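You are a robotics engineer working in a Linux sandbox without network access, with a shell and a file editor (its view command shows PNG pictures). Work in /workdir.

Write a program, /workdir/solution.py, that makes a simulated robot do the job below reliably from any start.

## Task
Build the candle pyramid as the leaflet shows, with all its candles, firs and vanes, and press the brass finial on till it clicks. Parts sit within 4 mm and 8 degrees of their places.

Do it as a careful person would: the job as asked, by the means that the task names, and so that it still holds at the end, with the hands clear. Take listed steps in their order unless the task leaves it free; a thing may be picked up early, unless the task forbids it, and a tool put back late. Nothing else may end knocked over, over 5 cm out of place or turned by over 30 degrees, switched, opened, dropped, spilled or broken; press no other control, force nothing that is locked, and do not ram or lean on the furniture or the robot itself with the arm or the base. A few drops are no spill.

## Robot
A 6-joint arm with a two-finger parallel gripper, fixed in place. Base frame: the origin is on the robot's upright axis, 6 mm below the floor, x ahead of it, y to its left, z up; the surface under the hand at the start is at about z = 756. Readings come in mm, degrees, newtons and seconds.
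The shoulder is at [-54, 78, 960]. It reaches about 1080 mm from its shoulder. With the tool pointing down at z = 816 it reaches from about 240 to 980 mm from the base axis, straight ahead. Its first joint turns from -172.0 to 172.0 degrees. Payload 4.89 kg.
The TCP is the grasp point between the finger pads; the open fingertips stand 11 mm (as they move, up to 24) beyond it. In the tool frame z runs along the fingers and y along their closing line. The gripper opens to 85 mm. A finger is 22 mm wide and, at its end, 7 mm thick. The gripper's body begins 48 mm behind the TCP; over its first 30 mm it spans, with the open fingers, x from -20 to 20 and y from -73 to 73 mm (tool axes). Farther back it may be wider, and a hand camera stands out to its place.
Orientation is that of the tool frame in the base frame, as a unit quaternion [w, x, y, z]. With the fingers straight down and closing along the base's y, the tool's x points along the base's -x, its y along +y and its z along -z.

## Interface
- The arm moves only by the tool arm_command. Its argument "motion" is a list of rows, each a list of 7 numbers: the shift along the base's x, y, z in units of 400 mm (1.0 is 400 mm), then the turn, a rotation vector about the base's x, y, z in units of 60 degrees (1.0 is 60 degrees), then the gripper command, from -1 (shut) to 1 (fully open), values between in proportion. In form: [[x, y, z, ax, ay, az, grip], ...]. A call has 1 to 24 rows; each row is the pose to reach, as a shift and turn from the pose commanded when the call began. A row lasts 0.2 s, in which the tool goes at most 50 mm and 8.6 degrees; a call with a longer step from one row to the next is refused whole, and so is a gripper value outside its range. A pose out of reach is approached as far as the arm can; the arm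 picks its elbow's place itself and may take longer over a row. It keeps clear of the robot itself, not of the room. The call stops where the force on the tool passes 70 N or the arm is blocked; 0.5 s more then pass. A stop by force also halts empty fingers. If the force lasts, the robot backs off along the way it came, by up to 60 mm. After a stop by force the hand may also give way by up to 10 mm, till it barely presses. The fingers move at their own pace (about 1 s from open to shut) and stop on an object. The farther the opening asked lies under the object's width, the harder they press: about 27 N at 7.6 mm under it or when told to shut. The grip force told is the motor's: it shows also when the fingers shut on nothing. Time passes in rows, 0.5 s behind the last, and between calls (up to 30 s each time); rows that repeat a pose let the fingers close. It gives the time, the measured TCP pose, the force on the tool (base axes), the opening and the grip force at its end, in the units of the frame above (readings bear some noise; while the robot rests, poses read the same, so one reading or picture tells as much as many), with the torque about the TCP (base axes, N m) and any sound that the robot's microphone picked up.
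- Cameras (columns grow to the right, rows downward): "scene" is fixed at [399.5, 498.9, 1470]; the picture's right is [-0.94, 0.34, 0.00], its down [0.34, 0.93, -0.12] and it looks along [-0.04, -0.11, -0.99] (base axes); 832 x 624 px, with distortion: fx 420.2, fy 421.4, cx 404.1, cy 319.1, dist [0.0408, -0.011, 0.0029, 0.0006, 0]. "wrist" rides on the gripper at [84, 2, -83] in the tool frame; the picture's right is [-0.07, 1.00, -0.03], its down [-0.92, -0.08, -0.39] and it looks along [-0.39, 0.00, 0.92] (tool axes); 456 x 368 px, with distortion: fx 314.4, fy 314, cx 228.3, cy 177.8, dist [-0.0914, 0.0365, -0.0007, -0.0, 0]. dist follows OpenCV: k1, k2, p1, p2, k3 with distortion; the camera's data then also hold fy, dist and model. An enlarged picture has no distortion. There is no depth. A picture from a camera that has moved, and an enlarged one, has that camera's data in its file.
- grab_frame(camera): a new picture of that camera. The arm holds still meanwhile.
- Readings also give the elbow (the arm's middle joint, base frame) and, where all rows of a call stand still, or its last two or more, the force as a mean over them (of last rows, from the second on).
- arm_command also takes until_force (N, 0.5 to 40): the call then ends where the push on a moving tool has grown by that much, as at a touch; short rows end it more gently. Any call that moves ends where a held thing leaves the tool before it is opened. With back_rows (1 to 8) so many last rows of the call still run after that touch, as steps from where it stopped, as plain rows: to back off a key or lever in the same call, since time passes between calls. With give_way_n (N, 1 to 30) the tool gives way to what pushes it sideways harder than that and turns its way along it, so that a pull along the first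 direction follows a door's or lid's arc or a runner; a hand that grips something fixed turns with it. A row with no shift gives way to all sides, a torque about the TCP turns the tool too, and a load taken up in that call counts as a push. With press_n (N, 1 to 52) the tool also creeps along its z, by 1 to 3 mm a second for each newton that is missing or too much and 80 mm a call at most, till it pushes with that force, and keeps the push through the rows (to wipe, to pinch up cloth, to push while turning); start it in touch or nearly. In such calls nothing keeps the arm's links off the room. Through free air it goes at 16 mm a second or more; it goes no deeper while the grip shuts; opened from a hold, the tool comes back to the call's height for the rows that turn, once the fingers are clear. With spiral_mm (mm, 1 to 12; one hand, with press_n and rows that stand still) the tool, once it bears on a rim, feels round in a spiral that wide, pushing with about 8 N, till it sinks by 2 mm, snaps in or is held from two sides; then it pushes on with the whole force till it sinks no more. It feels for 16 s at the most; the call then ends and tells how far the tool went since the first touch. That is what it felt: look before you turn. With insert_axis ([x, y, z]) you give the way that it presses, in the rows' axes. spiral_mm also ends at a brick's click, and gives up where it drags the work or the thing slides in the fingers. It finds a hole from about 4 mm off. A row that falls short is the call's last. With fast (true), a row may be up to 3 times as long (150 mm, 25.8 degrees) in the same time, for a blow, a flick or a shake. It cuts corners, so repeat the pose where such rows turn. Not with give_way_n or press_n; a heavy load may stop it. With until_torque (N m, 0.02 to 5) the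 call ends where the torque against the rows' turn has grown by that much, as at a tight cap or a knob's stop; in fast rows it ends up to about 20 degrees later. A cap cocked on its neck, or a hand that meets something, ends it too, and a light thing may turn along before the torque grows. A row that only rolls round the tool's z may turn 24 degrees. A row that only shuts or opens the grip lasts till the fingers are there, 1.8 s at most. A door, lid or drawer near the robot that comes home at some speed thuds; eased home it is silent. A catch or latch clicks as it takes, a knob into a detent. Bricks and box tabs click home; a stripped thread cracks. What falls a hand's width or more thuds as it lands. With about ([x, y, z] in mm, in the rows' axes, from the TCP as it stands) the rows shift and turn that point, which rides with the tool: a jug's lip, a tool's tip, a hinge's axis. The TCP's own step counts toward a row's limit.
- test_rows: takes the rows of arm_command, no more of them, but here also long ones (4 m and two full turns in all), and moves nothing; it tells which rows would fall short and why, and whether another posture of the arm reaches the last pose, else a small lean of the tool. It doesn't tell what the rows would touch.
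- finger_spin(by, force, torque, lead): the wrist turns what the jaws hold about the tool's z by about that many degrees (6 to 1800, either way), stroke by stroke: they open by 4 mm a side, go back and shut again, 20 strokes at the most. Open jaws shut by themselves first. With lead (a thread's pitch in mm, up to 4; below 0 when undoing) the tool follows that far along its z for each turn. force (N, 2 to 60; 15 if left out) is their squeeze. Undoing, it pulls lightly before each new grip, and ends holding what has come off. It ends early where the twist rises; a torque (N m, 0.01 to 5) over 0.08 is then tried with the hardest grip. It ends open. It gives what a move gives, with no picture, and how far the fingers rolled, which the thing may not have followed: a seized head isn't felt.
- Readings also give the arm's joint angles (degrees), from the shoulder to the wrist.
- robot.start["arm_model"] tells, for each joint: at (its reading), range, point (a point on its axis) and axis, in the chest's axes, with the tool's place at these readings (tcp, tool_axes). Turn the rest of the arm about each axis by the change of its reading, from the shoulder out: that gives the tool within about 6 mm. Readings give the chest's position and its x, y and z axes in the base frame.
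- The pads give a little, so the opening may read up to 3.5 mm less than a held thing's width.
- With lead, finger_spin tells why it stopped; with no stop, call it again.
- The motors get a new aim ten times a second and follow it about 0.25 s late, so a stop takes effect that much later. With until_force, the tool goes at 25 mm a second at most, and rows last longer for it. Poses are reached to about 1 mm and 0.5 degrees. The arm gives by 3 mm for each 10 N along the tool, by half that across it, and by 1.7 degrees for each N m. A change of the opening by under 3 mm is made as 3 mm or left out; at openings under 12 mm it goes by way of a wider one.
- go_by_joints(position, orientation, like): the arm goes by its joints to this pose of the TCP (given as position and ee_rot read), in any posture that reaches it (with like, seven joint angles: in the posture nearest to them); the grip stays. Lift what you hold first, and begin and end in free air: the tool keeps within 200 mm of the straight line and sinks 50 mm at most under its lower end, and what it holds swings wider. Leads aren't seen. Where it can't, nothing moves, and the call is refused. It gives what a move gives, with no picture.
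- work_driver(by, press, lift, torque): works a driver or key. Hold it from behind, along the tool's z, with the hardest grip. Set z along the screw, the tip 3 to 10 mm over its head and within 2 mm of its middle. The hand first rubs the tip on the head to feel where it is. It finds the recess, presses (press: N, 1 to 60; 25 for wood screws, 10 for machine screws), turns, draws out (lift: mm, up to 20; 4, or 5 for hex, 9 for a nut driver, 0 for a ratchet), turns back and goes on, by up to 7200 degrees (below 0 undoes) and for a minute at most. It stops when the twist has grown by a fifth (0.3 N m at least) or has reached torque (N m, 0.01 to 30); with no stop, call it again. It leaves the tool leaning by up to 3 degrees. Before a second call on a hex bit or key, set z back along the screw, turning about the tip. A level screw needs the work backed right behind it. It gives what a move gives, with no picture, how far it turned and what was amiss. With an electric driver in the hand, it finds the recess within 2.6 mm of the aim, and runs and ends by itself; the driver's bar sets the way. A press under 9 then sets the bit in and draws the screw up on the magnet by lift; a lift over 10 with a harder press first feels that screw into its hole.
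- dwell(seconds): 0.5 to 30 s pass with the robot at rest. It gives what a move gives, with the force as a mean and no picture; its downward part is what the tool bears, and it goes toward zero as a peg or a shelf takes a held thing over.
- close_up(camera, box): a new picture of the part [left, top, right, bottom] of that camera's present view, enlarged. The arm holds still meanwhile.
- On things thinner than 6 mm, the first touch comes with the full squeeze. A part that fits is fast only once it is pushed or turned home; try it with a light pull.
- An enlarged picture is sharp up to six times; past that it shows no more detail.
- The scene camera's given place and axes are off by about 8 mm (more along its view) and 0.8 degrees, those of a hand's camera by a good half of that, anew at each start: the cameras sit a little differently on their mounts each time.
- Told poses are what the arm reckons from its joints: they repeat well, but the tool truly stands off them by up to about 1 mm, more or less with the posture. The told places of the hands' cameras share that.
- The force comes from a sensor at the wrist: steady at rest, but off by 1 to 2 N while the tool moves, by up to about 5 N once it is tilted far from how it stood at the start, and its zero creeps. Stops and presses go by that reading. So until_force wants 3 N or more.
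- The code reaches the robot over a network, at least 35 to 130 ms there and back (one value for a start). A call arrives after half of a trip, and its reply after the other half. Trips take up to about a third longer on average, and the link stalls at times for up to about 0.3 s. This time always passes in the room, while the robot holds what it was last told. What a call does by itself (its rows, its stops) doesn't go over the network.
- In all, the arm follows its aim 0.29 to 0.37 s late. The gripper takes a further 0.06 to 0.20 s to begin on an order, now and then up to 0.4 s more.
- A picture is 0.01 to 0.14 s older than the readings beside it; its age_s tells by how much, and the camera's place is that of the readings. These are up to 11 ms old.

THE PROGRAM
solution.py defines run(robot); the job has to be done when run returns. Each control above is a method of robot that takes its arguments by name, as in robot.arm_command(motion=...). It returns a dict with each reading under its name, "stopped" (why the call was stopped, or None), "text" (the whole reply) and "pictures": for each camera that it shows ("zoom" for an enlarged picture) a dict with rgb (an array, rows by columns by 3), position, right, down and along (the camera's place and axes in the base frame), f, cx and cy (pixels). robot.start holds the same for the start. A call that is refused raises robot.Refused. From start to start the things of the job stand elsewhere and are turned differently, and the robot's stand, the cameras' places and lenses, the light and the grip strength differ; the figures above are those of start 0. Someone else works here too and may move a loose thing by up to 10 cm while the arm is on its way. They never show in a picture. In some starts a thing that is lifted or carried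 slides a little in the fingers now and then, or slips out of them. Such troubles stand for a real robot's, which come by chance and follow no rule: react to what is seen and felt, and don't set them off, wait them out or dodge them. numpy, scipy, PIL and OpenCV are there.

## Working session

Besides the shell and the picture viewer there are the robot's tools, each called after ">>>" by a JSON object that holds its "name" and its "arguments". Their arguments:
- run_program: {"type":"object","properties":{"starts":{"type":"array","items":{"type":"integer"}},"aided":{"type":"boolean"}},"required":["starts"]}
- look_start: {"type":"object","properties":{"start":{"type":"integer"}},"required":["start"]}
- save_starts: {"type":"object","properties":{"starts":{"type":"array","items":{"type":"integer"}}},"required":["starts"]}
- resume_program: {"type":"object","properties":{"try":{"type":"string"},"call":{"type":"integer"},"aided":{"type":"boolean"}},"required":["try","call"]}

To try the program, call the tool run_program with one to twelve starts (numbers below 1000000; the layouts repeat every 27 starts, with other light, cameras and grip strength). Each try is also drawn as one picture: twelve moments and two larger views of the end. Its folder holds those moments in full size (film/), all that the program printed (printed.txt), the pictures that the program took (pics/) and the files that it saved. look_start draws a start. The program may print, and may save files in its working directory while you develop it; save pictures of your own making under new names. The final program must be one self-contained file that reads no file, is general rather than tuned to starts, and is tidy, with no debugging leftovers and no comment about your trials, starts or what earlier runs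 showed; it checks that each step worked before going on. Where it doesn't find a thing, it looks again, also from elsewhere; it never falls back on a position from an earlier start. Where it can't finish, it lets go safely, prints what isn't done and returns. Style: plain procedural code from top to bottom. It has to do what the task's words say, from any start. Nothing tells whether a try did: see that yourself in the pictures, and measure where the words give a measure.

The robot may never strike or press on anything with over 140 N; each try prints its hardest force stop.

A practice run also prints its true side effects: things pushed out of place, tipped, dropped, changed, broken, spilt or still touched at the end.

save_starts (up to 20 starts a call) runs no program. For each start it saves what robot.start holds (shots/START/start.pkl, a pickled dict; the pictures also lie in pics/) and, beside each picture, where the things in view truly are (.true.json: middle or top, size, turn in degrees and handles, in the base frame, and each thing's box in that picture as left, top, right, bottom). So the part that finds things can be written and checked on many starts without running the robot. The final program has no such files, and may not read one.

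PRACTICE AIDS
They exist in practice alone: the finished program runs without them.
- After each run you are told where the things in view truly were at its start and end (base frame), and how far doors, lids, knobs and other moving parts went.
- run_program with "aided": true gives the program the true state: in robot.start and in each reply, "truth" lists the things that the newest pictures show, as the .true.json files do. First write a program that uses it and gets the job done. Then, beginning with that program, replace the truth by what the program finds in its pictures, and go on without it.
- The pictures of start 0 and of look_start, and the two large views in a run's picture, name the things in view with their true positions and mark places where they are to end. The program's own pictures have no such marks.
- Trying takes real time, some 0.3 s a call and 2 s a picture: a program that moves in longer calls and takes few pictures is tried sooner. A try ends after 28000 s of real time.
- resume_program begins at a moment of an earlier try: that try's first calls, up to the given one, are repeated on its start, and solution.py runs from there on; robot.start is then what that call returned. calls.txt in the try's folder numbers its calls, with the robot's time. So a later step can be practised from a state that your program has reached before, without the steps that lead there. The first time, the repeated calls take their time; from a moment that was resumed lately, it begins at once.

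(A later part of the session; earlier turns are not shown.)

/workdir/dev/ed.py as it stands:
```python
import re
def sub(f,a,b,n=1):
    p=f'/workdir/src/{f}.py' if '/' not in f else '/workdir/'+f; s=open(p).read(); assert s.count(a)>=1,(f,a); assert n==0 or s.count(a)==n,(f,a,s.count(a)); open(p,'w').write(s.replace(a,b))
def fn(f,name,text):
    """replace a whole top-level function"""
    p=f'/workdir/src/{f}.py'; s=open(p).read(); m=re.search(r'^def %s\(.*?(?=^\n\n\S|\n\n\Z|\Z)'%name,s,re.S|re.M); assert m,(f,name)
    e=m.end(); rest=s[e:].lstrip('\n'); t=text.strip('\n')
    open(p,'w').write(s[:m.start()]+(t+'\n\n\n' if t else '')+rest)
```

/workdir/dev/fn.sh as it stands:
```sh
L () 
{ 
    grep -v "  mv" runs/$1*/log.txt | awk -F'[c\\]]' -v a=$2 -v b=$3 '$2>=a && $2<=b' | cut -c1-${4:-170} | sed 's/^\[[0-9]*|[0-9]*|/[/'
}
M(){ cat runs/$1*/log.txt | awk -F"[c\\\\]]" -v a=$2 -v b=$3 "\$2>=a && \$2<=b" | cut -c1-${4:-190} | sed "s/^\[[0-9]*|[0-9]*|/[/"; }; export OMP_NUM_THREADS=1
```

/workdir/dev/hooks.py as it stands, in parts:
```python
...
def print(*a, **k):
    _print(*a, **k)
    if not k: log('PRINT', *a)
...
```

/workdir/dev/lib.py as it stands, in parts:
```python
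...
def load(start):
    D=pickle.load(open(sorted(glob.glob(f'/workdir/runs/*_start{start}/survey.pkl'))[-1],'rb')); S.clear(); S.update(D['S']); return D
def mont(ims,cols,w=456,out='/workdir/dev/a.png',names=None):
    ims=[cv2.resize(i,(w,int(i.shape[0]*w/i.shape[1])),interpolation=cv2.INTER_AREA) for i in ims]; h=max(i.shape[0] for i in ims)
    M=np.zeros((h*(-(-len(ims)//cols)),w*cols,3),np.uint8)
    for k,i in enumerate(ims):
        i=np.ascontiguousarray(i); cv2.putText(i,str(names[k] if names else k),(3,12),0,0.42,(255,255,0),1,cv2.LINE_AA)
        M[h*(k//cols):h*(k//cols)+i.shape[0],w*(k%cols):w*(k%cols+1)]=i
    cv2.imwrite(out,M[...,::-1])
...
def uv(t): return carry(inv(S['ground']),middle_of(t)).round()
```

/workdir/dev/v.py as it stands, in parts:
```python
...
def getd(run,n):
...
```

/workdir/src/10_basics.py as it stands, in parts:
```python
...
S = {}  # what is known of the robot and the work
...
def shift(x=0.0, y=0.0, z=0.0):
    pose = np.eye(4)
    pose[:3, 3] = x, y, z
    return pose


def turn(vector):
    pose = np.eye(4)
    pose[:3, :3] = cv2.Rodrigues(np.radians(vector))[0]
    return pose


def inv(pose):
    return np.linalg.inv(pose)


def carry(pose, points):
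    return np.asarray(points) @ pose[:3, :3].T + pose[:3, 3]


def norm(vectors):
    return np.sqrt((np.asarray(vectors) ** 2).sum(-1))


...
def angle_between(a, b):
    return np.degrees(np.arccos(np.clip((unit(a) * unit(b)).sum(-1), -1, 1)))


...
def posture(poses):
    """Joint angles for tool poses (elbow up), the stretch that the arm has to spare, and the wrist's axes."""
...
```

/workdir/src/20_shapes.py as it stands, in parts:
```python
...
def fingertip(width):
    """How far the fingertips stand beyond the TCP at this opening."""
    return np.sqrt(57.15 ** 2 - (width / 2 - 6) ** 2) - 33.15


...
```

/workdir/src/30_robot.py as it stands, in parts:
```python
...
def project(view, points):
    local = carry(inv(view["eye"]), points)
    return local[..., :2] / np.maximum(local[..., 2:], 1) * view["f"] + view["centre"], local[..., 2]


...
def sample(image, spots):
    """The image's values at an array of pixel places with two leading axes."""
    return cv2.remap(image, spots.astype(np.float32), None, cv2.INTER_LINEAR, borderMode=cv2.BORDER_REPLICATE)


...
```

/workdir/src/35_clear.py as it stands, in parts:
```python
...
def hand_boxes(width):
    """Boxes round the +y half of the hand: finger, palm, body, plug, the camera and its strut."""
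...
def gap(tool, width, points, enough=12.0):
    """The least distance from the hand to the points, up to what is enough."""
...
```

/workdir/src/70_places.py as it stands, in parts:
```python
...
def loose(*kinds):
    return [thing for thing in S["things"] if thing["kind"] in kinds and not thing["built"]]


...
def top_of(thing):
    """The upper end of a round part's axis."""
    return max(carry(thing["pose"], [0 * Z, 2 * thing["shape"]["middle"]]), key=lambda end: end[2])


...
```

View /workdir/dev/a.png

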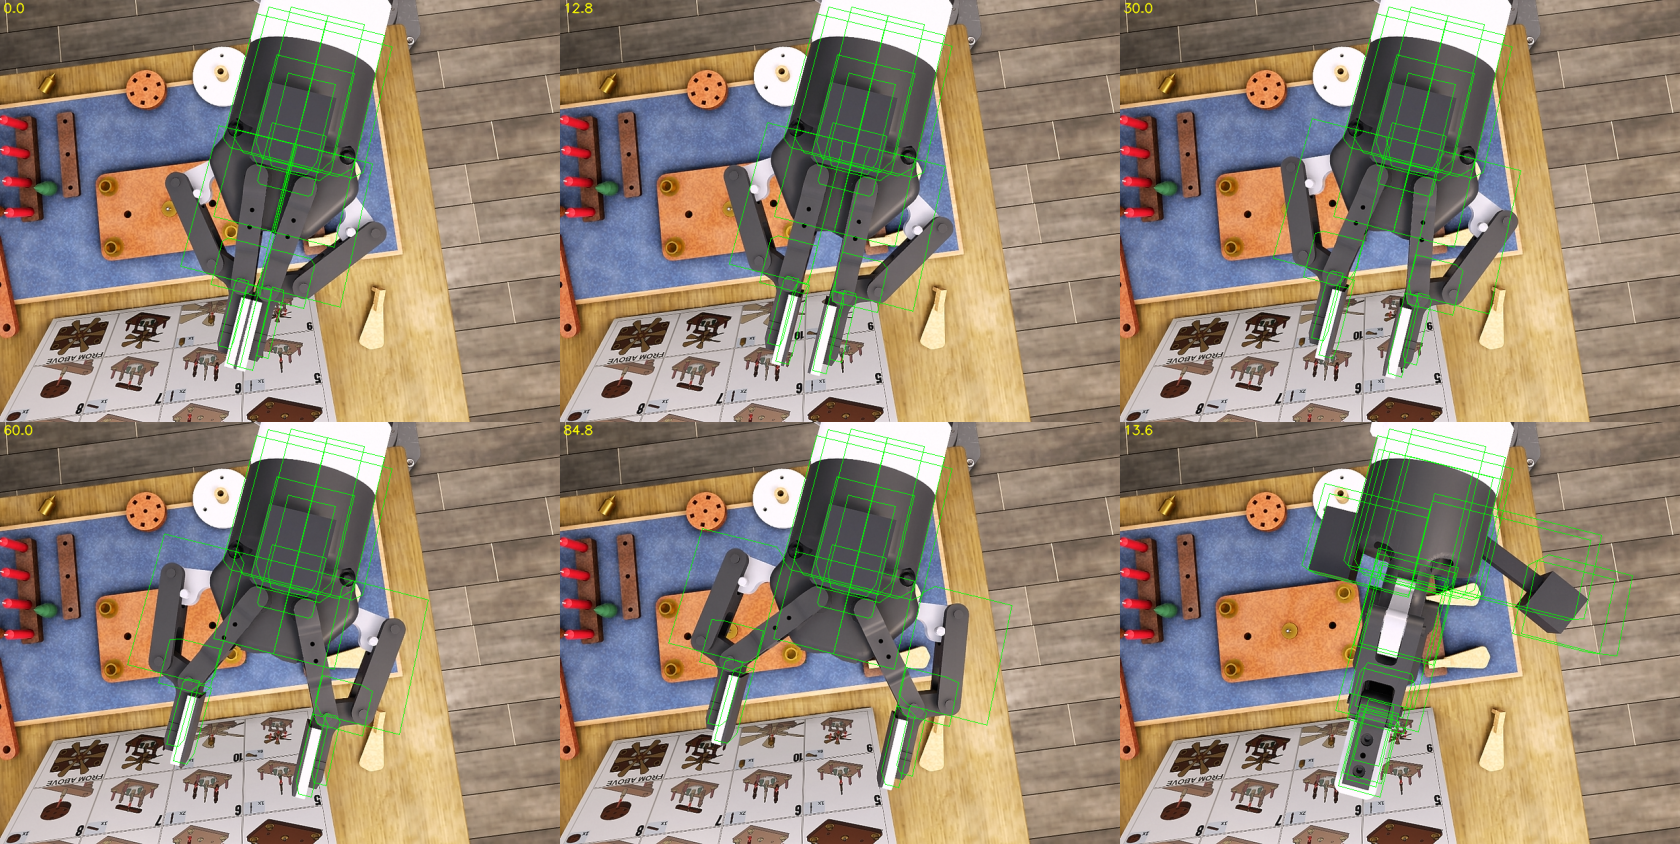

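```bash
cd /workdir && . dev/fn.sh && python3 - <<'E'
exec(open('dev/ed.py').read())
fn('20_shapes','finger_boxes','''
def finger_boxes(width):
    """Pad, its support and the links of the finger on the tool's +y side, each as its low and its high corner."""
    y, z = width / 2, fingertip(width)
    knuckle, joint = np.array([min(64 + 0.26 * y, 70), -55 - 0.55 * y]), np.array([y + 33, z - 42])
    outer_link = [[(-15, 0, -95), (15, *joint + (knuckle - joint) * share)] for share in np.linspace(0, 1, 5)]
    return np.array([[(-11, y, z - 37.5), (11, y + 7, z)], [(-7.5, y + 7, z - 40), (7.5, y + 13.5, z - 6.5)],
                     [(-14, y + 1, z - 60), (14, y + 25, z - 37)], [(-19.5, y + 1, -95), (19.5, y + 16, z - 42)], *outer_link])
''')
E
cat > /tmp/q.py <<'E'
exec(open('/workdir/dev/lib.py').read())
D=pickle.load(open('runs/021_start0/self.pkl','rb')); S.update(D['S']); ims=[]; k=3.2
off=np.array([0,-1.5,0.5])
for v in D['V']:
    side=v is D['V'][-1]
    a,b=np.meshgrid(np.arange(-85,85,1/k),np.arange(-110,35,1/k))
    P=np.dstack([a,0*a+np.sign(carry(inv(v['tool']),v['eye'][:3,3])[1])*45,b]) if side else np.dstack([0*a-12,a,b])
    im=sample(v['rgb'],project(v,carry(v['tool'],P+off))[0])
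    for lo,hi in hand_boxes(round(v['width'])):
        for s in (1,-1):
            p=[(int(((q[0] if side else q[1]*s)+85)*k),int((q[2]+110)*k)) for q in (lo,hi)]
            cv2.rectangle(im,*p,(0,255,0),1)
    ims.append(im)
mont(ims,3,544,names=[v['width'] for v in D['V']])
E
python3 /tmp/q.py
```

```text
(no output)
```

View /workdir/dev/a.png

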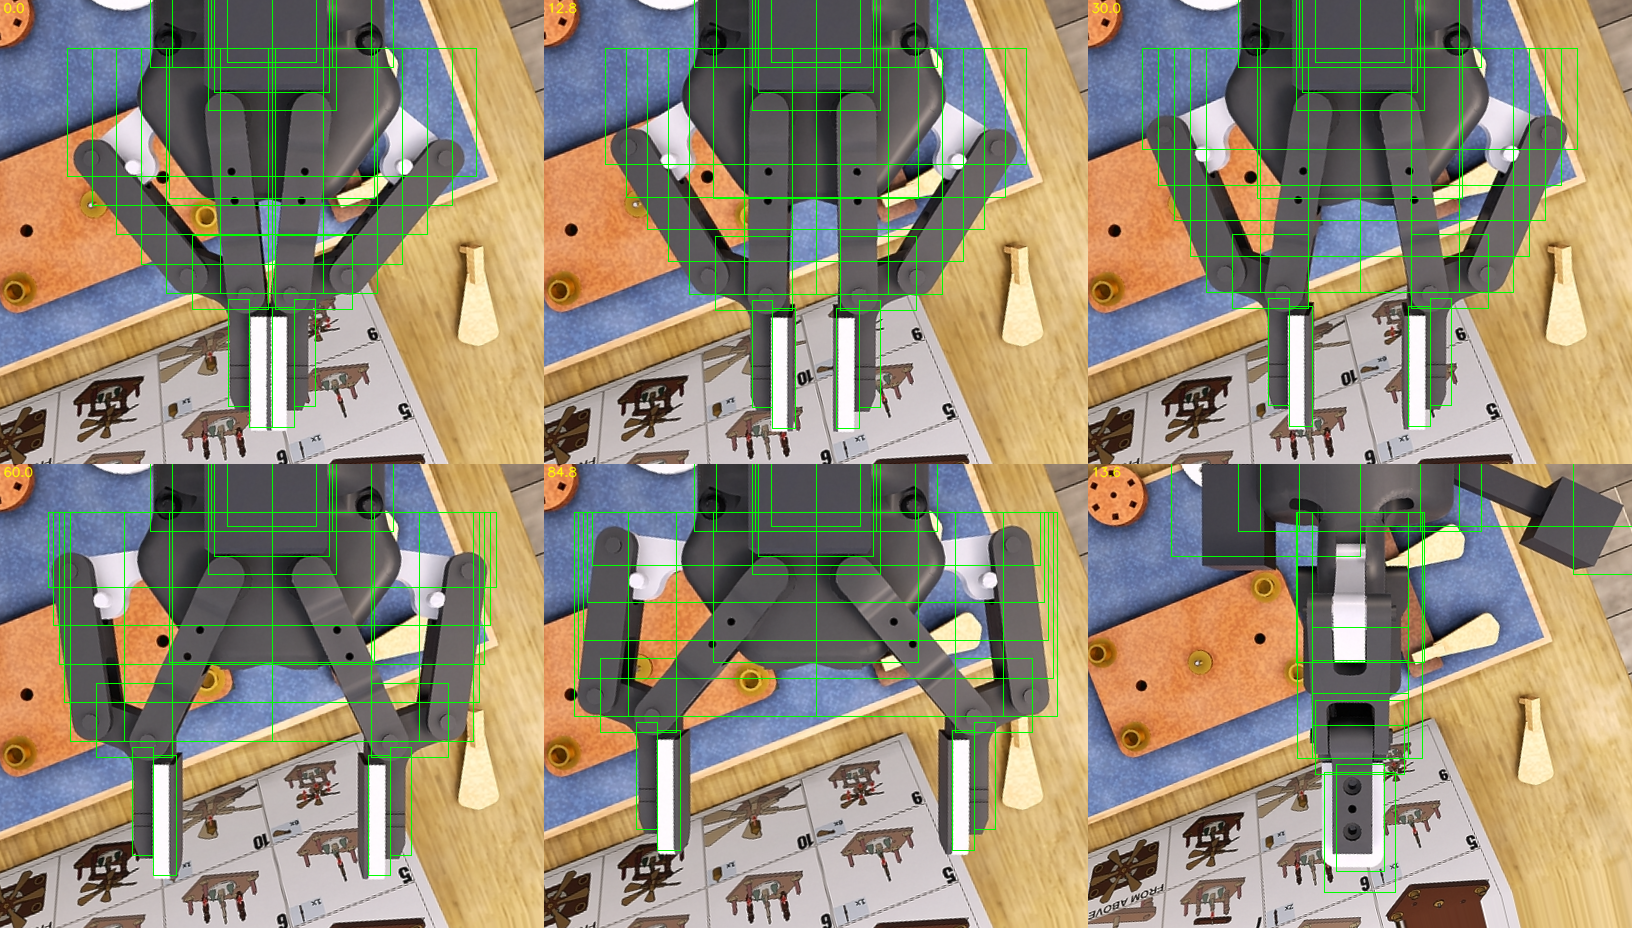

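```bash
cd /workdir && . dev/fn.sh && python3 - <<'E'
exec(open('dev/ed.py').read())
fn('20_shapes','finger_boxes','''
def finger_boxes(width):
    """Pad, its support and the links of the finger on the tool's +y side, each as its low and its high corner."""
    y, z = width / 2, fingertip(width)
    outer_link = np.linspace((y + 33, z - 42), (min(62.5 + 0.27 * y, 69), -54 - 0.55 * y), 5)
    return np.array([[(-11, y, z - 37.5), (11, y + 7, z)], [(-7.5, y + 7, z - 40), (7.5, y + 13.5, z - 6.5)],
                     [(-14, y + 1, z - 60), (14, y + 25, z - 37)], [(-19.5, y + 1, -95), (19.5, y + 16, z - 42)],
                     *([(-15, y + 1, -95), (15, *corner)] for corner in outer_link)])
''')
E
cat > /tmp/q.py <<'E'
exec(open('/workdir/dev/v.py').read())
for n in (2,3):
    d=getd('020_start224',n); sh=loose('shaft')[0]; P=carry(sh['pose'],sh['shape']['skin'])
    print(n,[(carry(inv(v['tool']),top_of(sh)).round(),round(gap(v['tool'],v['width'],P,60),1)) for v in d['views']])
D=pickle.load(open('runs/021_start0/self.pkl','rb')); S.update(D['S'])
T=np.array([r[0] for r in D['R']]); bad=np.array(['every row' not in r[2] for r in D['R']]); J,_,side,link=posture(T)
print([r[2][:200] for r in D['R'] if 'every' not in r[2]][:2])
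for e in range(138,164,2):
    m=(J[:,2]>e)&(J[:,2]<=e+2); print(e,f'{bad[m].sum()}/{m.sum()}',end='; ')
print()
# points in the upper arm's frame
F=np.array([inv(shift(*S['shoulder'])@turn(Z*j[0])@turn(Y*j[1]))@t for j,t in zip(J,T)])
def sep(name,d):
    th=np.sort(d[bad]); print(name,'top bad',th[-6:].round(), 'good lost',[(d[~bad]<t).sum() for t in th[[-6,-3,-1]]])
cam=np.array([carry(f,[95,0,-95]) for f in F]); tip=np.array([carry(f,[0,0,0]) for f in F]); wr=np.array([carry(f,[0,0,-242]) for f in F])
import matplotlib; matplotlib.use('Agg'); import matplotlib.pyplot as plt
E
python3 /tmp/q.py 2>&1 | tail -8
```

```text
3 [(array([  2., -67., -57.]), np.float64(1.6)), (array([  2., -67., -79.]), np.float64(0.0))]
["would fall short: row 8 (row 8: the arm would meet the robot's body; short by 35.0 mm and 5.0 degrees; no clear posture reaches the last pose from here; it does with the tool turned by [-9.0, -7.0, -9", "would fall short: row 8 (row 8: the arm would meet the robot's body; short by 8.0 mm and 111.0 degrees; another posture of the arm reaches the last pose)"]
138 6/106; 140 7/110; 142 8/86; 144 6/94; 146 9/81; 148 7/84; 150 7/80; 152 2/58; 154 6/55; 156 5/49; 158 7/34; 160 41/42; 162 21/21; 
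Traceback (most recent call last):
  File "/tmp/q.py", line 16, in <module>
    import matplotlib; matplotlib.use('Agg'); import matplotlib.pyplot as plt
    ^^^^^^^^^^^^^^^^^
ModuleNotFoundError: No module named 'matplotlib'
```

```bash
cd /workdir && . dev/fn.sh && cat > /tmp/q.py <<'E'
exec(open('/workdir/dev/lib.py').read())
D=pickle.load(open('runs/021_start0/self.pkl','rb')); S.update(D['S'])
R=[r for r in D['R'] if posture(r[0])[0][0,2]<159.5]
T=np.array([r[0] for r in R]); bad=np.array(['every row' not in r[2] for r in R]); J,_,side,link=posture(T)
F=np.array([inv(shift(*S['shoulder'])@turn(Z*j[0])@turn(Y*j[1]))@t for j,t in zip(J,T)])
def sep(name,d):
    th=np.sort(d[bad]); print(name,'top bad',th[-6:].round(), 'good lost',[(d[~bad]<t).sum() for t in th[[-30,-15,-6,-3,-1]]])
def P(F,p): return np.array([carry(f,p) for f in F])
print(bad.sum())
for nm,p in dict(cam=[95,0,-95],tip=[0,0,0],body=[0,0,-120],wr=[0,0,-242],back=[0,0,-300]).items():
    sep(nm+' axis',norm((P(T,p)-S['shoulder'])[:,:2])); sep(nm+' upper',norm(P(F,p)[:,:2]-[0,138]))
sep('bend',-J[:,3]); sep('bend',J[:,3])
for k in np.flatnonzero(bad)[:22]: print(J[k].round().astype(int),P(F,[95,0,-95])[k].round(),P(F,[0,0,0])[k].round(),R[k][2][17:28],R[k][2].split('short by')[-1][:8])
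E
python3 /tmp/q.py 2>&1 | sed 's/np.int64//g'
```

```text
67
cam axis top bad [388. 390. 395. 395. 420. 436.] good lost [(378), (512), (605), (618), (713)]
cam upper top bad [389. 398. 400. 402. 423. 436.] good lost [(432), (558), (649), (678), (739)]
tip axis top bad [352. 353. 354. 357. 403. 405.] good lost [(242), (380), (504), (522), (696)]
tip upper top bad [338. 340. 347. 365. 401. 418.] good lost [(308), (395), (557), (634), (724)]
body axis top bad [311. 324. 327. 338. 350. 353.] good lost [(151), (243), (342), (509), (587)]
body upper top bad [327. 333. 336. 344. 369. 384.] good lost [(299), (434), (553), (636), (743)]
wr axis top bad [317. 323. 323. 327. 353. 383.] good lost [(123), (275), (400), (449), (715)]
wr upper top bad [339. 341. 342. 349. 351. 354.] good lost [(364), (533), (593), (685), (716)]
back axis top bad [329. 337. 342. 353. 380. 403.] good lost [(173), (324), (453), (560), (735)]
back upper top bad [361. 366. 367. 370. 371. 373.] good lost [(399), (569), (672), (725), (743)]
bend top bad [-93. -91. -91. -85. -77. -66.] good lost [(541), (693), (745), (754), (757)]
bend top bad [150. 151. 153. 156. 157. 160.] good lost [(268), (417), (545), (615), (647)]
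[-17 -38 151  91  66 126] [ 174.  265. -106.] [  44.  234. -114.]  row 8 (row  8.0 mm 
[ 41 -28 143 129 113 -45] [239.  14.  -4.] [ 275.   39. -130.]  row 6, 7,   18.0 mm
[-24 -39 140  66  71 164] [176. 206. -96.] [ 57. 213. -35.]  row 7, 8 (  6.0 mm 
[  5 -36 159 121  84 140] [ 186.  211. -158.] [  67.  160. -192.]  row 8 (row  4.0 mm 
[  7 -17 157 137  75 164] [ 290.  196. -127.] [ 171.  195. -189.]  row 8 (row  3.0 mm 
[-16 -24 158 111  60 167] [ 193.  225. -159.] [  61.  254. -155.]  row 7, 8 (  9.0 mm 
[ -8 -28 149 108  48 162] [ 288.  254. -103.] [ 160.  296. -112.]  row 8 (row  1.0 mm 
[-18 -34 154  94  72  -8] [ 52. 168.  -4.] [  24.  210. -129.]  row 8 (row  22.0 mm
[ 14 -27 157 150  75 164] [326. 196. -94.] [ 223.  196. -180.]  row 8 (row  2.0 mm 
[-27 -36 150  77  64  89] [142. 284. -34.] [ 22. 240. -74.]  row 8 (row  3.0 mm 
[  43  -34  139  117  117 -144] [381.  19. -36.] [ 268.   26. -108.]  row 5, 6,   17.0 mm
[ 49 -30 143 144 125  97] [348. 127. -63.] [336.  -5. -86.]  row 5, 6,   13.0 mm
[  40  -37  150  133  113 -110] [294.  -6. -49.] [ 227.   39. -156.]  row 5, 6,   19.0 mm
[ 35 -29 148 132 105  57] [211. 172. -77.] [ 241.   70. -158.]  row 6, 7,   8.0 mm 
[ 48 -29 158 144 123 -13] [123.  36. -49.] [ 190.    1. -160.]  row 4, 5,   32.0 mm
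[ 38 -25 142 157 104  62] [335. 181. -28.] [396.  77. -87.]  row 7, 8 (  7.0 mm 
[ -5 -39 154 105  76 145] [ 186.  222. -148.] [  56.  191. -157.]  row 8 (row  5.0 mm 
[ 44 -30 144 131 116 -80] [290. -15.   1.] [ 278.   26. -126.]  row 6, 7,   21.0 mm
[ 41 -21 145 129 113 139] [343. 135. -99.] [ 256.   41. -139.]  row 8 (row  20.0 mm
[  29  -37  141  104  103 -148] [313.  52. -93.] [ 186.   80. -128.]  row 7, 8 (  12.0 mm
[  0   1 154 138  67 156] [315. 227. -96.] [ 203.  230. -170.]  row 8 (row  12.0 mm
[ 50 -22 147 118 125 -88] [265. -29.  -8.] [ 204.   -6. -126.]  row 6, 7,   7.0 mm 
```

```bash
cd /workdir && . dev/fn.sh && cat > /tmp/q.py <<'E'
exec(open('/workdir/dev/lib.py').read())
D=pickle.load(open('runs/021_start0/self.pkl','rb')); S.update(D['S'])
R=[r for r in D['R'] if posture(r[0])[0][0,2]<159.5]
T=np.array([r[0] for r in R]); bad=np.array(['every row' not in r[2] for r in R]); J,_,side,link=posture(T)
for e in range(-40,30,5):
    m=(J[:,1]>e)&(J[:,1]<=e+5); print(e,f'{bad[m].sum()}/{m.sum()}',end='; ')
print()
W=np.array([carry(t,-Z*S['hand']) for t in T]); W1=W+100*link; W0=W1-127*side
def sep(name,d):
    th=np.sort(d[bad]); print(name,'top bad',th[[-30,-15,-6,-3,-1]].round(), 'good lost',[int((d[~bad]<t).sum()) for t in th[[-30,-15,-6,-3,-1]]])
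G=np.array([inv(shift(*S['shoulder'])@turn(Z*j[0])@turn(Y*j[1])@shift(0,0,S['upper'])@turn(Y*j[2]))@t for j,t in zip(J,T)])
cam=np.array([carry(g,[95,0,-95]) for g in G])
for nm,d in dict(w1=norm(W1-S['shoulder']),w0=norm(W0-S['shoulder']),lift=J[:,1],cam=norm(cam-[0,7,392]),lean=-angle_between(T[:,:3,2],-Z),z=-T[:,2,3]).items(): sep(nm,d)
import collections,re
print(collections.Counter(re.sub(r'-?[\d.]+','N',re.findall(r'row \d+: ([^;]*)',r[2])[-1]) for r,b in zip(R,bad) if b))
for k in np.flatnonzero(bad&(J[:,1]>-20)): print(J[k].round().astype(int),T[k][:3,3].round(),R[k][2].split('row')[-1][:110])
print(S['limits'])
E
python3 /tmp/q.py 2>&1 | sed 's/np.int64//g'
```

```text
-40 12/51; -35 17/74; -30 16/74; -25 11/64; -20 6/70; -15 0/73; -10 1/92; -5 0/89; 0 1/76; 5 2/72; 10 1/52; 15 0/24; 20 0/6; 25 0/5; 
w1 top bad [275. 298. 313. 318. 319.] good lost [385, 540, 677, 710, 714]
w0 top bad [240. 266. 283. 289. 290.] good lost [385, 540, 677, 710, 714]
lift top bad [-28. -21. -17.   7.  10.] good lost [115, 185, 244, 634, 670]
cam top bad [226. 301. 317. 323. 324.] good lost [377, 719, 753, 755, 757]
lean top bad [-28. -20. -15. -13.  -7.] good lost [185, 307, 424, 462, 603]
z top bad [-921. -898. -843. -789. -786.] good lost [137, 219, 432, 673, 686]
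Counter({"the arm would meet the robot's body": 61, 'joint N at its end (N is at the shoulder)': 6})
[  7 -17 157 137  75 164] [254. 220. 831.]  8: joint 6 at its end (1 is at the shoulder); short by 3.0 mm and 18.0 degrees; another posture of the arm re
[  0   1 154 138  67 156] [261. 228. 786.]  8: the arm would meet the robot's body; short by 12.0 mm and 135.0 degrees; another posture of the arm reache
[  3   9 139 113  64 148] [281. 251. 812.]  8: joint 6 at its end (1 is at the shoulder); short by 3.0 mm and 38.0 degrees; another posture of the arm re
[  46   10  146  137  120 -165] [231. 194. 789.]  8: the arm would meet the robot's body; short by 19.0 mm and 165.0 degrees; another posture of the arm reache
[  48  -18  145  140  123 -120] [276. 245. 955.]  8: the arm would meet the robot's body; short by 5.0 mm and 6.0 degrees; no clear posture reaches the last po
[-18 -18 150  93  73 140] [207. 167. 858.]  8: the arm would meet the robot's body; short by 14.0 mm and 180.0 degrees; another posture of the arm reache
[ -4   7 150 127  63 152] [264. 232. 786.]  8: the arm would meet the robot's body; short by 11.0 mm and 141.0 degrees; another posture of the arm reache
[  43  -20  139  153  113 -112] [ 328.  304. 1038.]  8: the arm would meet the robot's body; short by 11.0 mm and 15.0 degrees; no clear posture reaches the last 
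[  54  -17  141  110  131 -151] [230. 193. 950.]  8: the arm would meet the robot's body; short by 7.0 mm and 10.0 degrees; no clear posture reaches the last p
[ -4  -7 146 115  53 154] [292. 264. 867.]  8: the arm would meet the robot's body; short by 2.0 mm and 81.0 degrees; another posture of the arm reaches 
[ 57 -19 156 136 134 147] [213. 174. 904.]  7: the arm would meet the robot's body; short by 17.0 mm and 12.0 degrees; no clear posture reaches the last 
[[-170.  170.]
 [ -95.  112.]
 [   2.  164.]
 [ -66.  273.]
 [-170.  170.]
 [-175.  175.]]
```

```bash
cd /workdir && . dev/fn.sh && cat > /tmp/q.py <<'E'
exec(open('/workdir/dev/lib.py').read())
D=pickle.load(open('runs/021_start0/self.pkl','rb')); S.update(D['S'])
R=[r for r in D['R'] if posture(r[0])[0][0,2]<159.5 and 'another posture' not in r[2] and 'joint 6' not in r[2]]
T=np.array([r[0] for r in R]); bad=np.array(['every row' not in r[2] for r in R]); J,_,side,link=posture(T)
U=np.array([shift(*S['shoulder'])@turn(Z*j[0])@turn(Y*j[1]) for j in J])
E=np.array([carry(u,[0,138,425]) for u in U]); C=np.array([carry(inv(u)@t,[95,0,-95]) for u,t in zip(U,T)]); dc=norm(C-[0,138,0])
print(bad.sum(), sorted(zip(E[bad,0].round().astype(int).tolist(),E[bad,1].round().astype(int).tolist(),dc[bad].round().astype(int).tolist()))[-14:])
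print(sorted(zip(E[~bad,0].round().astype(int).tolist(),E[~bad,1].round().astype(int).tolist()))[:25], np.sort(dc[~bad])[:8])
E
python3 /tmp/q.py 2>&1; grep -c "robot's body" runs/0{17,19,20}*/log.txt | grep -v ':0'
```

```text
54 [(-148, -33, 313), (-148, -5, 382), (-145, 6, 357), (-140, 2, 440), (-137, -44, 223), (-137, -39, 242), (-132, -45, 318), (-129, -5, 398), (-129, 236, 212), (-127, 204, 60), (-126, -22, 391), (-124, 229, 221), (-108, 232, 230), (-100, 237, 206)]
[(-243, 8), (-241, 51), (-239, 42), (-239, 59), (-239, 63), (-238, 63), (-237, 31), (-237, 52), (-236, 33), (-232, 35), (-232, 65), (-231, 76), (-229, 49), (-228, 50), (-227, 64), (-227, 93), (-226, 61), (-225, 18), (-225, 78), (-224, 108), (-223, 23), (-223, 36), (-223, 91), (-222, 71), (-221, 14)] [ 95.56 100.21 101.37 111.74 116.83 117.26 118.53 118.81]
runs/017_start171/log.txt:1
runs/017_start174/log.txt:3
runs/017_start182/log.txt:1
runs/019_start197/log.txt:2
runs/019_start209/log.txt:2
runs/020_start224/log.txt:8
```

```bash
cd /workdir && . dev/fn.sh && M 020_start239 893 992 175 | grep -v "mv  \[" | cut -c1-165
```

```text
[c893]   mv {'until_force': 8} [137.6 655.4 820. ] e [ 0.3  0.2 -0. ] F [-1.5  0.8 -1.1] T [-0.09, -0.23, -0.05] w 11.1  
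[c894] #146 hold d[-0.03 -0.42 -0.14] r[-0.4 -0.2  0.4] s0.56 g0.01 | slid d[-0.03 -0.42 -0.14] r[-0.4 -0.2  0.4] s0.56 g0.01 
[c895] PRINT Setback: a vane slipped out of the fingers.
[c897] ===== vane
[c907] #147 search vane [(array([-270.,   40.,    4.]), 0.73)]
[c913] #148 fit vane 2 d[-0.56  0.18 -0.5 ] r[ 0.4  0.1 -0. ] s0.74 m0.74 n101 tilt12.2 z1.5
[c913] plan vane [-270.   40.    4.] cost 37 w 11.1 lean 23 seat 1 tip [7.1 0.  7.5]
[c916] #149 fit vane 1 d[ 0.18  0.09 -0.  ] r[-0. -0.  0.] s0.74 m0.74 n51 tilt12.2 z1.5
[c917]   mv {'until_force': 6} [ 97.4 598.6 802.1] e [-0.   0.1  0.3] F [-1.8  1.1  0.4] T [-0.11, -0.19, -0.03] w 17.6  
[c918]   mv {'until_force': 5} [ 99.4 601.6 786.5] e [-0.2  0.5  0.3] F [-1.9  1.1  0. ] T [-0.13, -0.24, -0.04] w 17.6  
[c921]   mv {'until_force': 8} [ 99.3 601.6 808.5] e [-0.2  0.3  0.2] F [-2.3  1.4 -1.1] T [-0.15, -0.36, -0.07] w 11.1  
[c922] #150 hold d[-0.29 -0.57 -0.37] r[-0.6 -0.1  0.8] s0.27 g-0.17 | slid d[-0.29 -0.57 -0.37] r[-0.6 -0.1  0.8] s0.27 g-0.17 
[c926] #151 fit hub 2 d[-0.34 -0.19  0.05] r[-0.2  0.6  0.2] s0.69 m0.69 n110 tilt3.2 z152.6
[c928] #152 hold d[-0.05  0.06  0.01] r[-0.5  0.2 -0.3] s0.49 g0.18 | slid d[-0.05  0.06  0.01] r[-0.5  0.2 -0.3] s0.49 g0.18 
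[c929]   mv {'until_force': 5} [316.6 631.4 958. ] e [ 0.7 -0.1 -0.2] F [-2.3 -0.2 -0.1] T [0.05, -0.3, 0.01] w 11.1  
[c943] insert vane [0. 0.] got [ 1.07  0.37 -2.78]
[c950] #153 fit hub 2 d[-0.05 -0.31 -0.5 ] r[ 0.5 -0.4  0.7] s0.62 m0.62 n105 tilt2.7 z152.1
[c950] #154 fit hub 2 d[-0.    0.01  0.02] r[-0.  -0.  -0.2] s0.63 m0.63 n105 tilt2.7 z152.1
[c950] #155 fit vane 2 d[ -7.29 -11.04   3.47] r[ 7.8  9.5 -1.3] s0.14 m0.11 n100 tilt12.3 z163.4
[c950] PRINT Setback: the vane is not in its place.
[c952] ===== vane
[c962] #156 search vane [(array([-158.,    5.,   11.]), 0.64)]
[c969] #157 fit vane 2 d[-0.36 -0.38 -0.28] r[1.1 0.8 0.5] s0.59 m0.59 n100 tilt72.7 z6.4
[c969] plan vane [-158.    5.   10.] cost 37 w 9.6 lean 18 seat None tip [15.3 -1.5  4.6]
[c972] #158 fit vane 1 d[0.12 0.12 0.01] r[-0.  -0.  -0.3] s0.59 m0.59 n50 tilt72.7 z6.4
[c973]   mv {'until_force': 6} [206.1 615.4 804.1] e [ 0.5 -0.2  0.5] F [-1.3  1.2  0.7] T [-0.15, -0.11, -0.01] w 16.5  
[c974]   mv {'until_force': 5} [209.1 612.6 788. ] e [ 0.   0.3 -0.3] F [-1.6  1.2  0.7] T [-0.13, -0.17, -0.01] w 16.5  
[c977]   mv {'until_force': 8} [209.  612.5 810.1] e [-0.1  0.1 -0.1] F [-1.4  1.  -0.7] T [-0.14, -0.2, -0.02] w 10.5  
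[c978] #159 hold d[-0.03  0.11  0.01] r[0.  0.1 0.5] s0.49 g0.02 | slid d[-0.03  0.11  0.01] r[0.  0.1 0.5] s0.49 g0.02 
[c981] #160 hold d[-0.11 -0.68 -0.06] r[ 0.4  0.  -0.1] s0.49 g0.04 | slid d[-0.45  0.34  1.29] r[ 0.2  2.7 -2. ] s0.51 g-0.04 
[c982]   mv {'until_force': 5} [232.1 464.8 789.7] e [0.3 0.1 0.8] F [-2.6 -2.5 -2. ] T [0.4, -0.18, -0.35] w 10.5  
[c983]   mv {'until_force': 3} [231.9 464.4 785.2] e [ 0.1 -0.3  0.3] F [-2.4 -2.5 -1.6] T [0.36, -0.19, -0.35] w 10.5  
[c989] #161 fit vane 2 d[ 3.8   0.33 -3.19] r[ 7.6  6.5 -2.4] s0.03 m0.00 n101 tilt32.9 z15.0
[c989] PRINT Setback: the vane did not stay where it was put.
[c991] ===== vane
```

```bash
cd /workdir && . dev/fn.sh && M 020_start239 929 944 120 | cut -c1-110; python3 dev/v.py 020_start239 4 440 149 150 152:0 155:0 159:0 160:0 161:0
```

```text
[c929]   mv {'until_force': 5} [316.6 631.4 958. ] e [ 0.7 -0.1 -0.2] F [-2.3 -0.2 -0.1] T [0.05, -0.3, 0.01] 
[c931]   mv  [315.4 631.3 954.5] e [-0.3 -0.2 -0.1] F [-1.7  0.2 -0.5] T [0.01, -0.24, 0.0] w 11.1  
[c932]   mv  [315.7 631.4 953.1] e [-0.  -0.1 -0.3] F [-2.   0.4 -0.3] T [-0.02, -0.26, -0.01] w 11.1  
[c933]   mv  [315.4 631.3 952.2] e [-0.3 -0.2  0. ] F [-1.6  0.7 -0.4] T [-0.06, -0.23, -0.02] w 11.1  
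[c934]   mv  [315.4 631.3 951. ] e [-0.3 -0.2  0. ] F [-2.1  0.2 -0.2] T [0.01, -0.28, -0.02] w 11.1  
[c935]   mv  [315.6 631.3 950.1] e [-0.1 -0.2  0.3] F [-2.3  0.3 -0.4] T [-0.01, -0.31, 0.0] w 11.1  
[c936]   mv  [315.5 631.4 948.1] e [-0.2 -0.1 -0.5] F [-1.8  0.3  0.1] T [-0.01, -0.24, 0.0] w 11.1  
[c937]   mv  [315.7 631.3 947.1] e [-0.  -0.2 -0.3] F [-1.9  0.2  0.1] T [-0.01, -0.24, -0.01] w 11.1  
[c938]   mv  [315.5 631.2 946. ] e [-0.2 -0.3 -0.2] F [-1.4  0.1  0.1] T [0.02, -0.16, 0.01] w 11.1  
[c939]   mv  [315.7 631.3 944.8] e [-0.  -0.2 -0.2] F [-2.1 -0.1 -0.4] T [0.05, -0.3, 0.01] w 11.1  
[c940]   mv  [315.6 631.3 943.9] e [-0.1 -0.2  0.1] F [-2.   0.4 -0.3] T [-0.02, -0.27, -0.02] w 11.1  
[c941]   mv  [315.5 631.3 942.7] e [-0.2 -0.2  0.1] F [-1.9  0.   1. ] T [0.02, -0.25, 0.0] w 11.1  
[c942]   mv  [315.3 631.2 942.4] e [-0.4 -0.3  1. ] F [-2.   0.   1.8] T [0.02, -0.26, 0.0] w 11.1  
[c943]   mv  [314.9 631.1 942. ] e [-0.8 -0.4  1.8] F [-2.5 -0.1  3.8] T [0.04, -0.31, 0.0] w 11.1  
[c943] insert vane [0. 0.] got [ 1.07  0.37 -2.78]
[c944]   mv  [315.7 631.3 942.4] e [-0.  -0.2  0.7] F [-2.8  0.1  2.7] T [0.0, -0.36, -0.01] w 11.1  
```

View /workdir/dev/a.png

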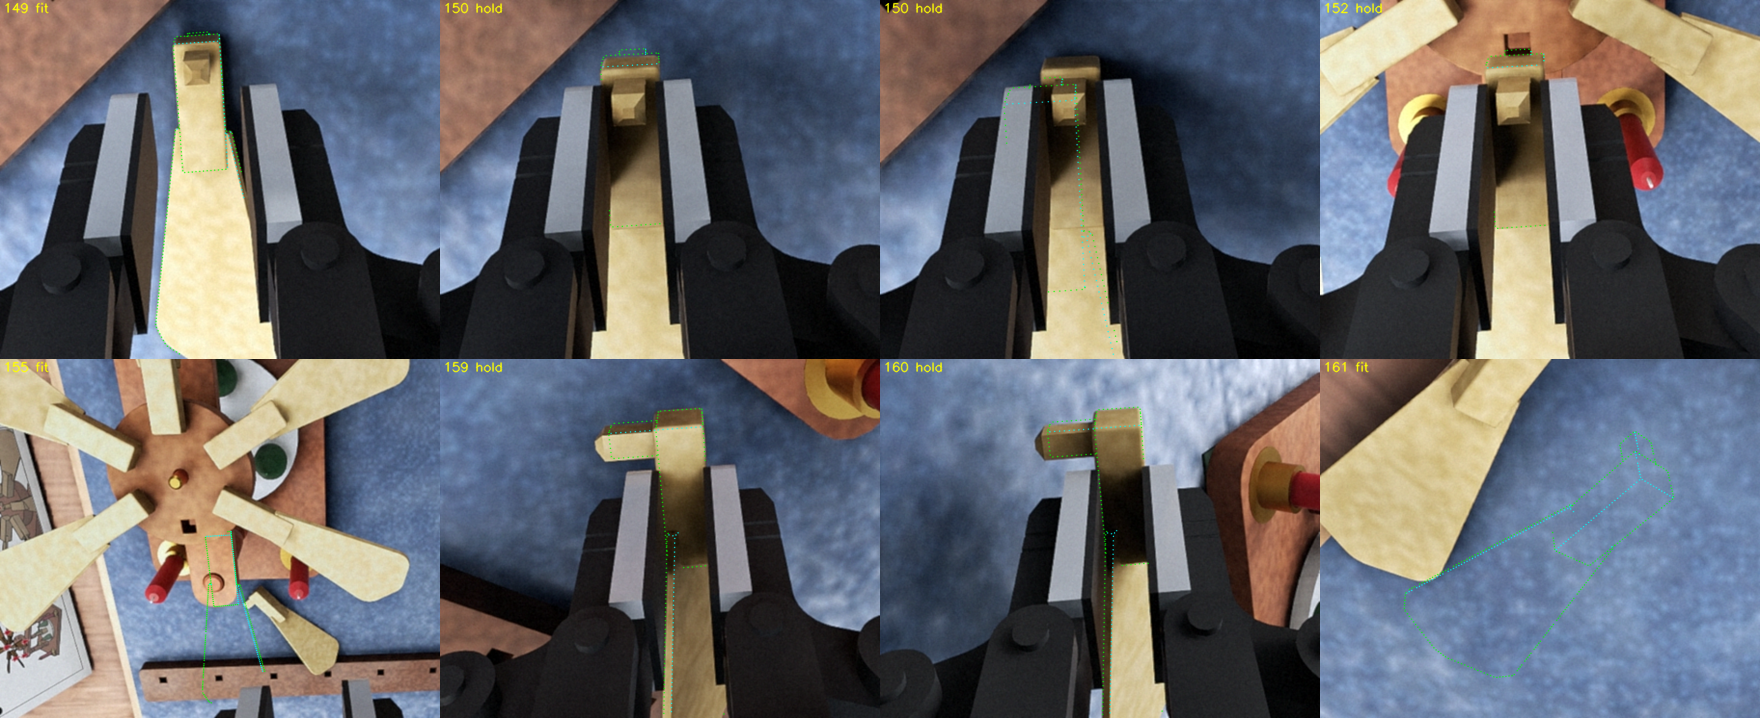

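```bash
cd /workdir && . dev/fn.sh && L 020_start239 991 1010; cat > /tmp/q.py <<'E'
exec(open('/workdir/dev/v.py').read())
d=getd('020_start239',161); print(uv(d['before']), (inv(S['ground'])@d['before']['pose']).round(2))
d=getd('020_start239',160); print((inv(S['ground'])@d['views'][0]['tool']).round(2))
d=getd('020_start239',163); print(uv(d['found']), (inv(S['ground'])@d['found']['pose']).round(2))
E
python3 /tmp/q.py; grep -h "did not stay" runs/0{17,19,20}*/log.txt | cut -c1-100;  grep -c "seat None" runs/0{17,19,20}*/log.txt | awk -F: '{s+=$2} END {print s}'; grep "plan vane.*seat None" runs/0{15,17,19,20}*/log.txt | cut -c1-150
```

```text
[c991] ===== vane
[c1001] #162 search vane [(array([-110., -143.,    7.]), 0.72)]
[c1007] #163 fit vane 2 d[ 0.21  0.3  -0.62] r[-0.5 -0.1  0.1] s0.69 m0.69 n101 tilt32.2 z11.9
[c1007] plan vane [-109. -143.    6.] cost 40 w 11.1 lean 32 seat 1 tip [6.1 0.  6.2]
[c1010] #164 fit vane 1 d[ 0.38 -0.31  0.01] r[-0.  -0.   0.1] s0.72 m0.72 n52 tilt32.2 z11.9
[-105. -105.   10.] [[   0.99   -0.07    0.08 -146.97]
 [   0.      0.78    0.63 -106.81]
 [  -0.1    -0.62    0.78   12.87]
 [   0.      0.      0.      1.  ]]
[[  -0.97    0.08   -0.24 -125.89]
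 [  -0.14    0.62    0.77 -123.03]
 [   0.21    0.78   -0.59   49.6 ]
 [   0.      0.      0.      1.  ]]
[-109. -143.    6.] [[   0.98   -0.15    0.09 -150.92]
 [   0.08    0.85    0.53 -147.64]
 [  -0.16   -0.51    0.85   11.13]
 [   0.      0.      0.      1.  ]]
[1762|3033|c1060] PRINT Setback: the finial did not stay where it was put.
[1385|1811|c989] PRINT Setback: the vane did not stay where it was put.
70
runs/015_start139/log.txt:[1239|1709|c889] plan vane [-105. -105.    7.] cost 127 w 11.2 lean 32 seat None tip [6.8 0.  2.3]
runs/015_start149/log.txt:[1281|1776|c919] plan vane [195.  89.   6.] cost 126 w 10.9 lean 32 seat None tip [6.  0.  3.4]
runs/015_start155/log.txt:[971|1302|c689] plan vane [-264.  252.   -1.] cost 174 w 10.1 lean 44 seat None tip [13.7 -4.4  5. ]
runs/015_start155/log.txt:[1238|1687|c882] plan vane [-135.  -75.    7.] cost 124 w 11.0 lean 31 seat None tip [6.7 0.  2.2]
runs/015_start155/log.txt:[1594|2084|c1077] plan vane [-283. -142.   21.] cost 179 w 10.1 lean 32 seat None tip [13.7 -4.4  5. ]
runs/017_start174/log.txt:[1212|1750|c966] plan vane [ 47. -90.   6.] cost 29 w 14.2 lean 2 seat None tip [6.7 2.  1.2]
runs/019_start197/log.txt:[1101|1748|c656] plan vane [-306. -179.    1.] cost 81 w 10.0 lean 32 seat None tip [14.2 -4.5  4.9]
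runs/019_start197/log.txt:[1518|2381|c879] plan vane [-306. -179.   -0.] cost 77 w 10.0 lean 33 seat None tip [14.2 -4.5  4.9]
runs/019_start199/log.txt:[1242|1895|c854] plan vane [-256.  -93.   13.] cost 39 w 14.5 lean 5 seat None tip [6.2 0.  4.7]
runs/019_start199/log.txt:[1498|2321|c1014] plan vane [-107. -104.    6.] cost 24 w 11.2 lean 31 seat None tip [6.6 0.  3.6]
runs/020_start224/log.txt:[1554|2021|c1085] plan vane [-303. -175.    1.] cost 72 w 14.5 lean 25 seat None tip [ 5.4 -0.9  5.7]
runs/020_start239/log.txt:[1334|1757|c969] plan vane [-158.    5.   10.] cost 37 w 9.6 lean 18 seat None tip [15.3 -1.5  4.6]
```

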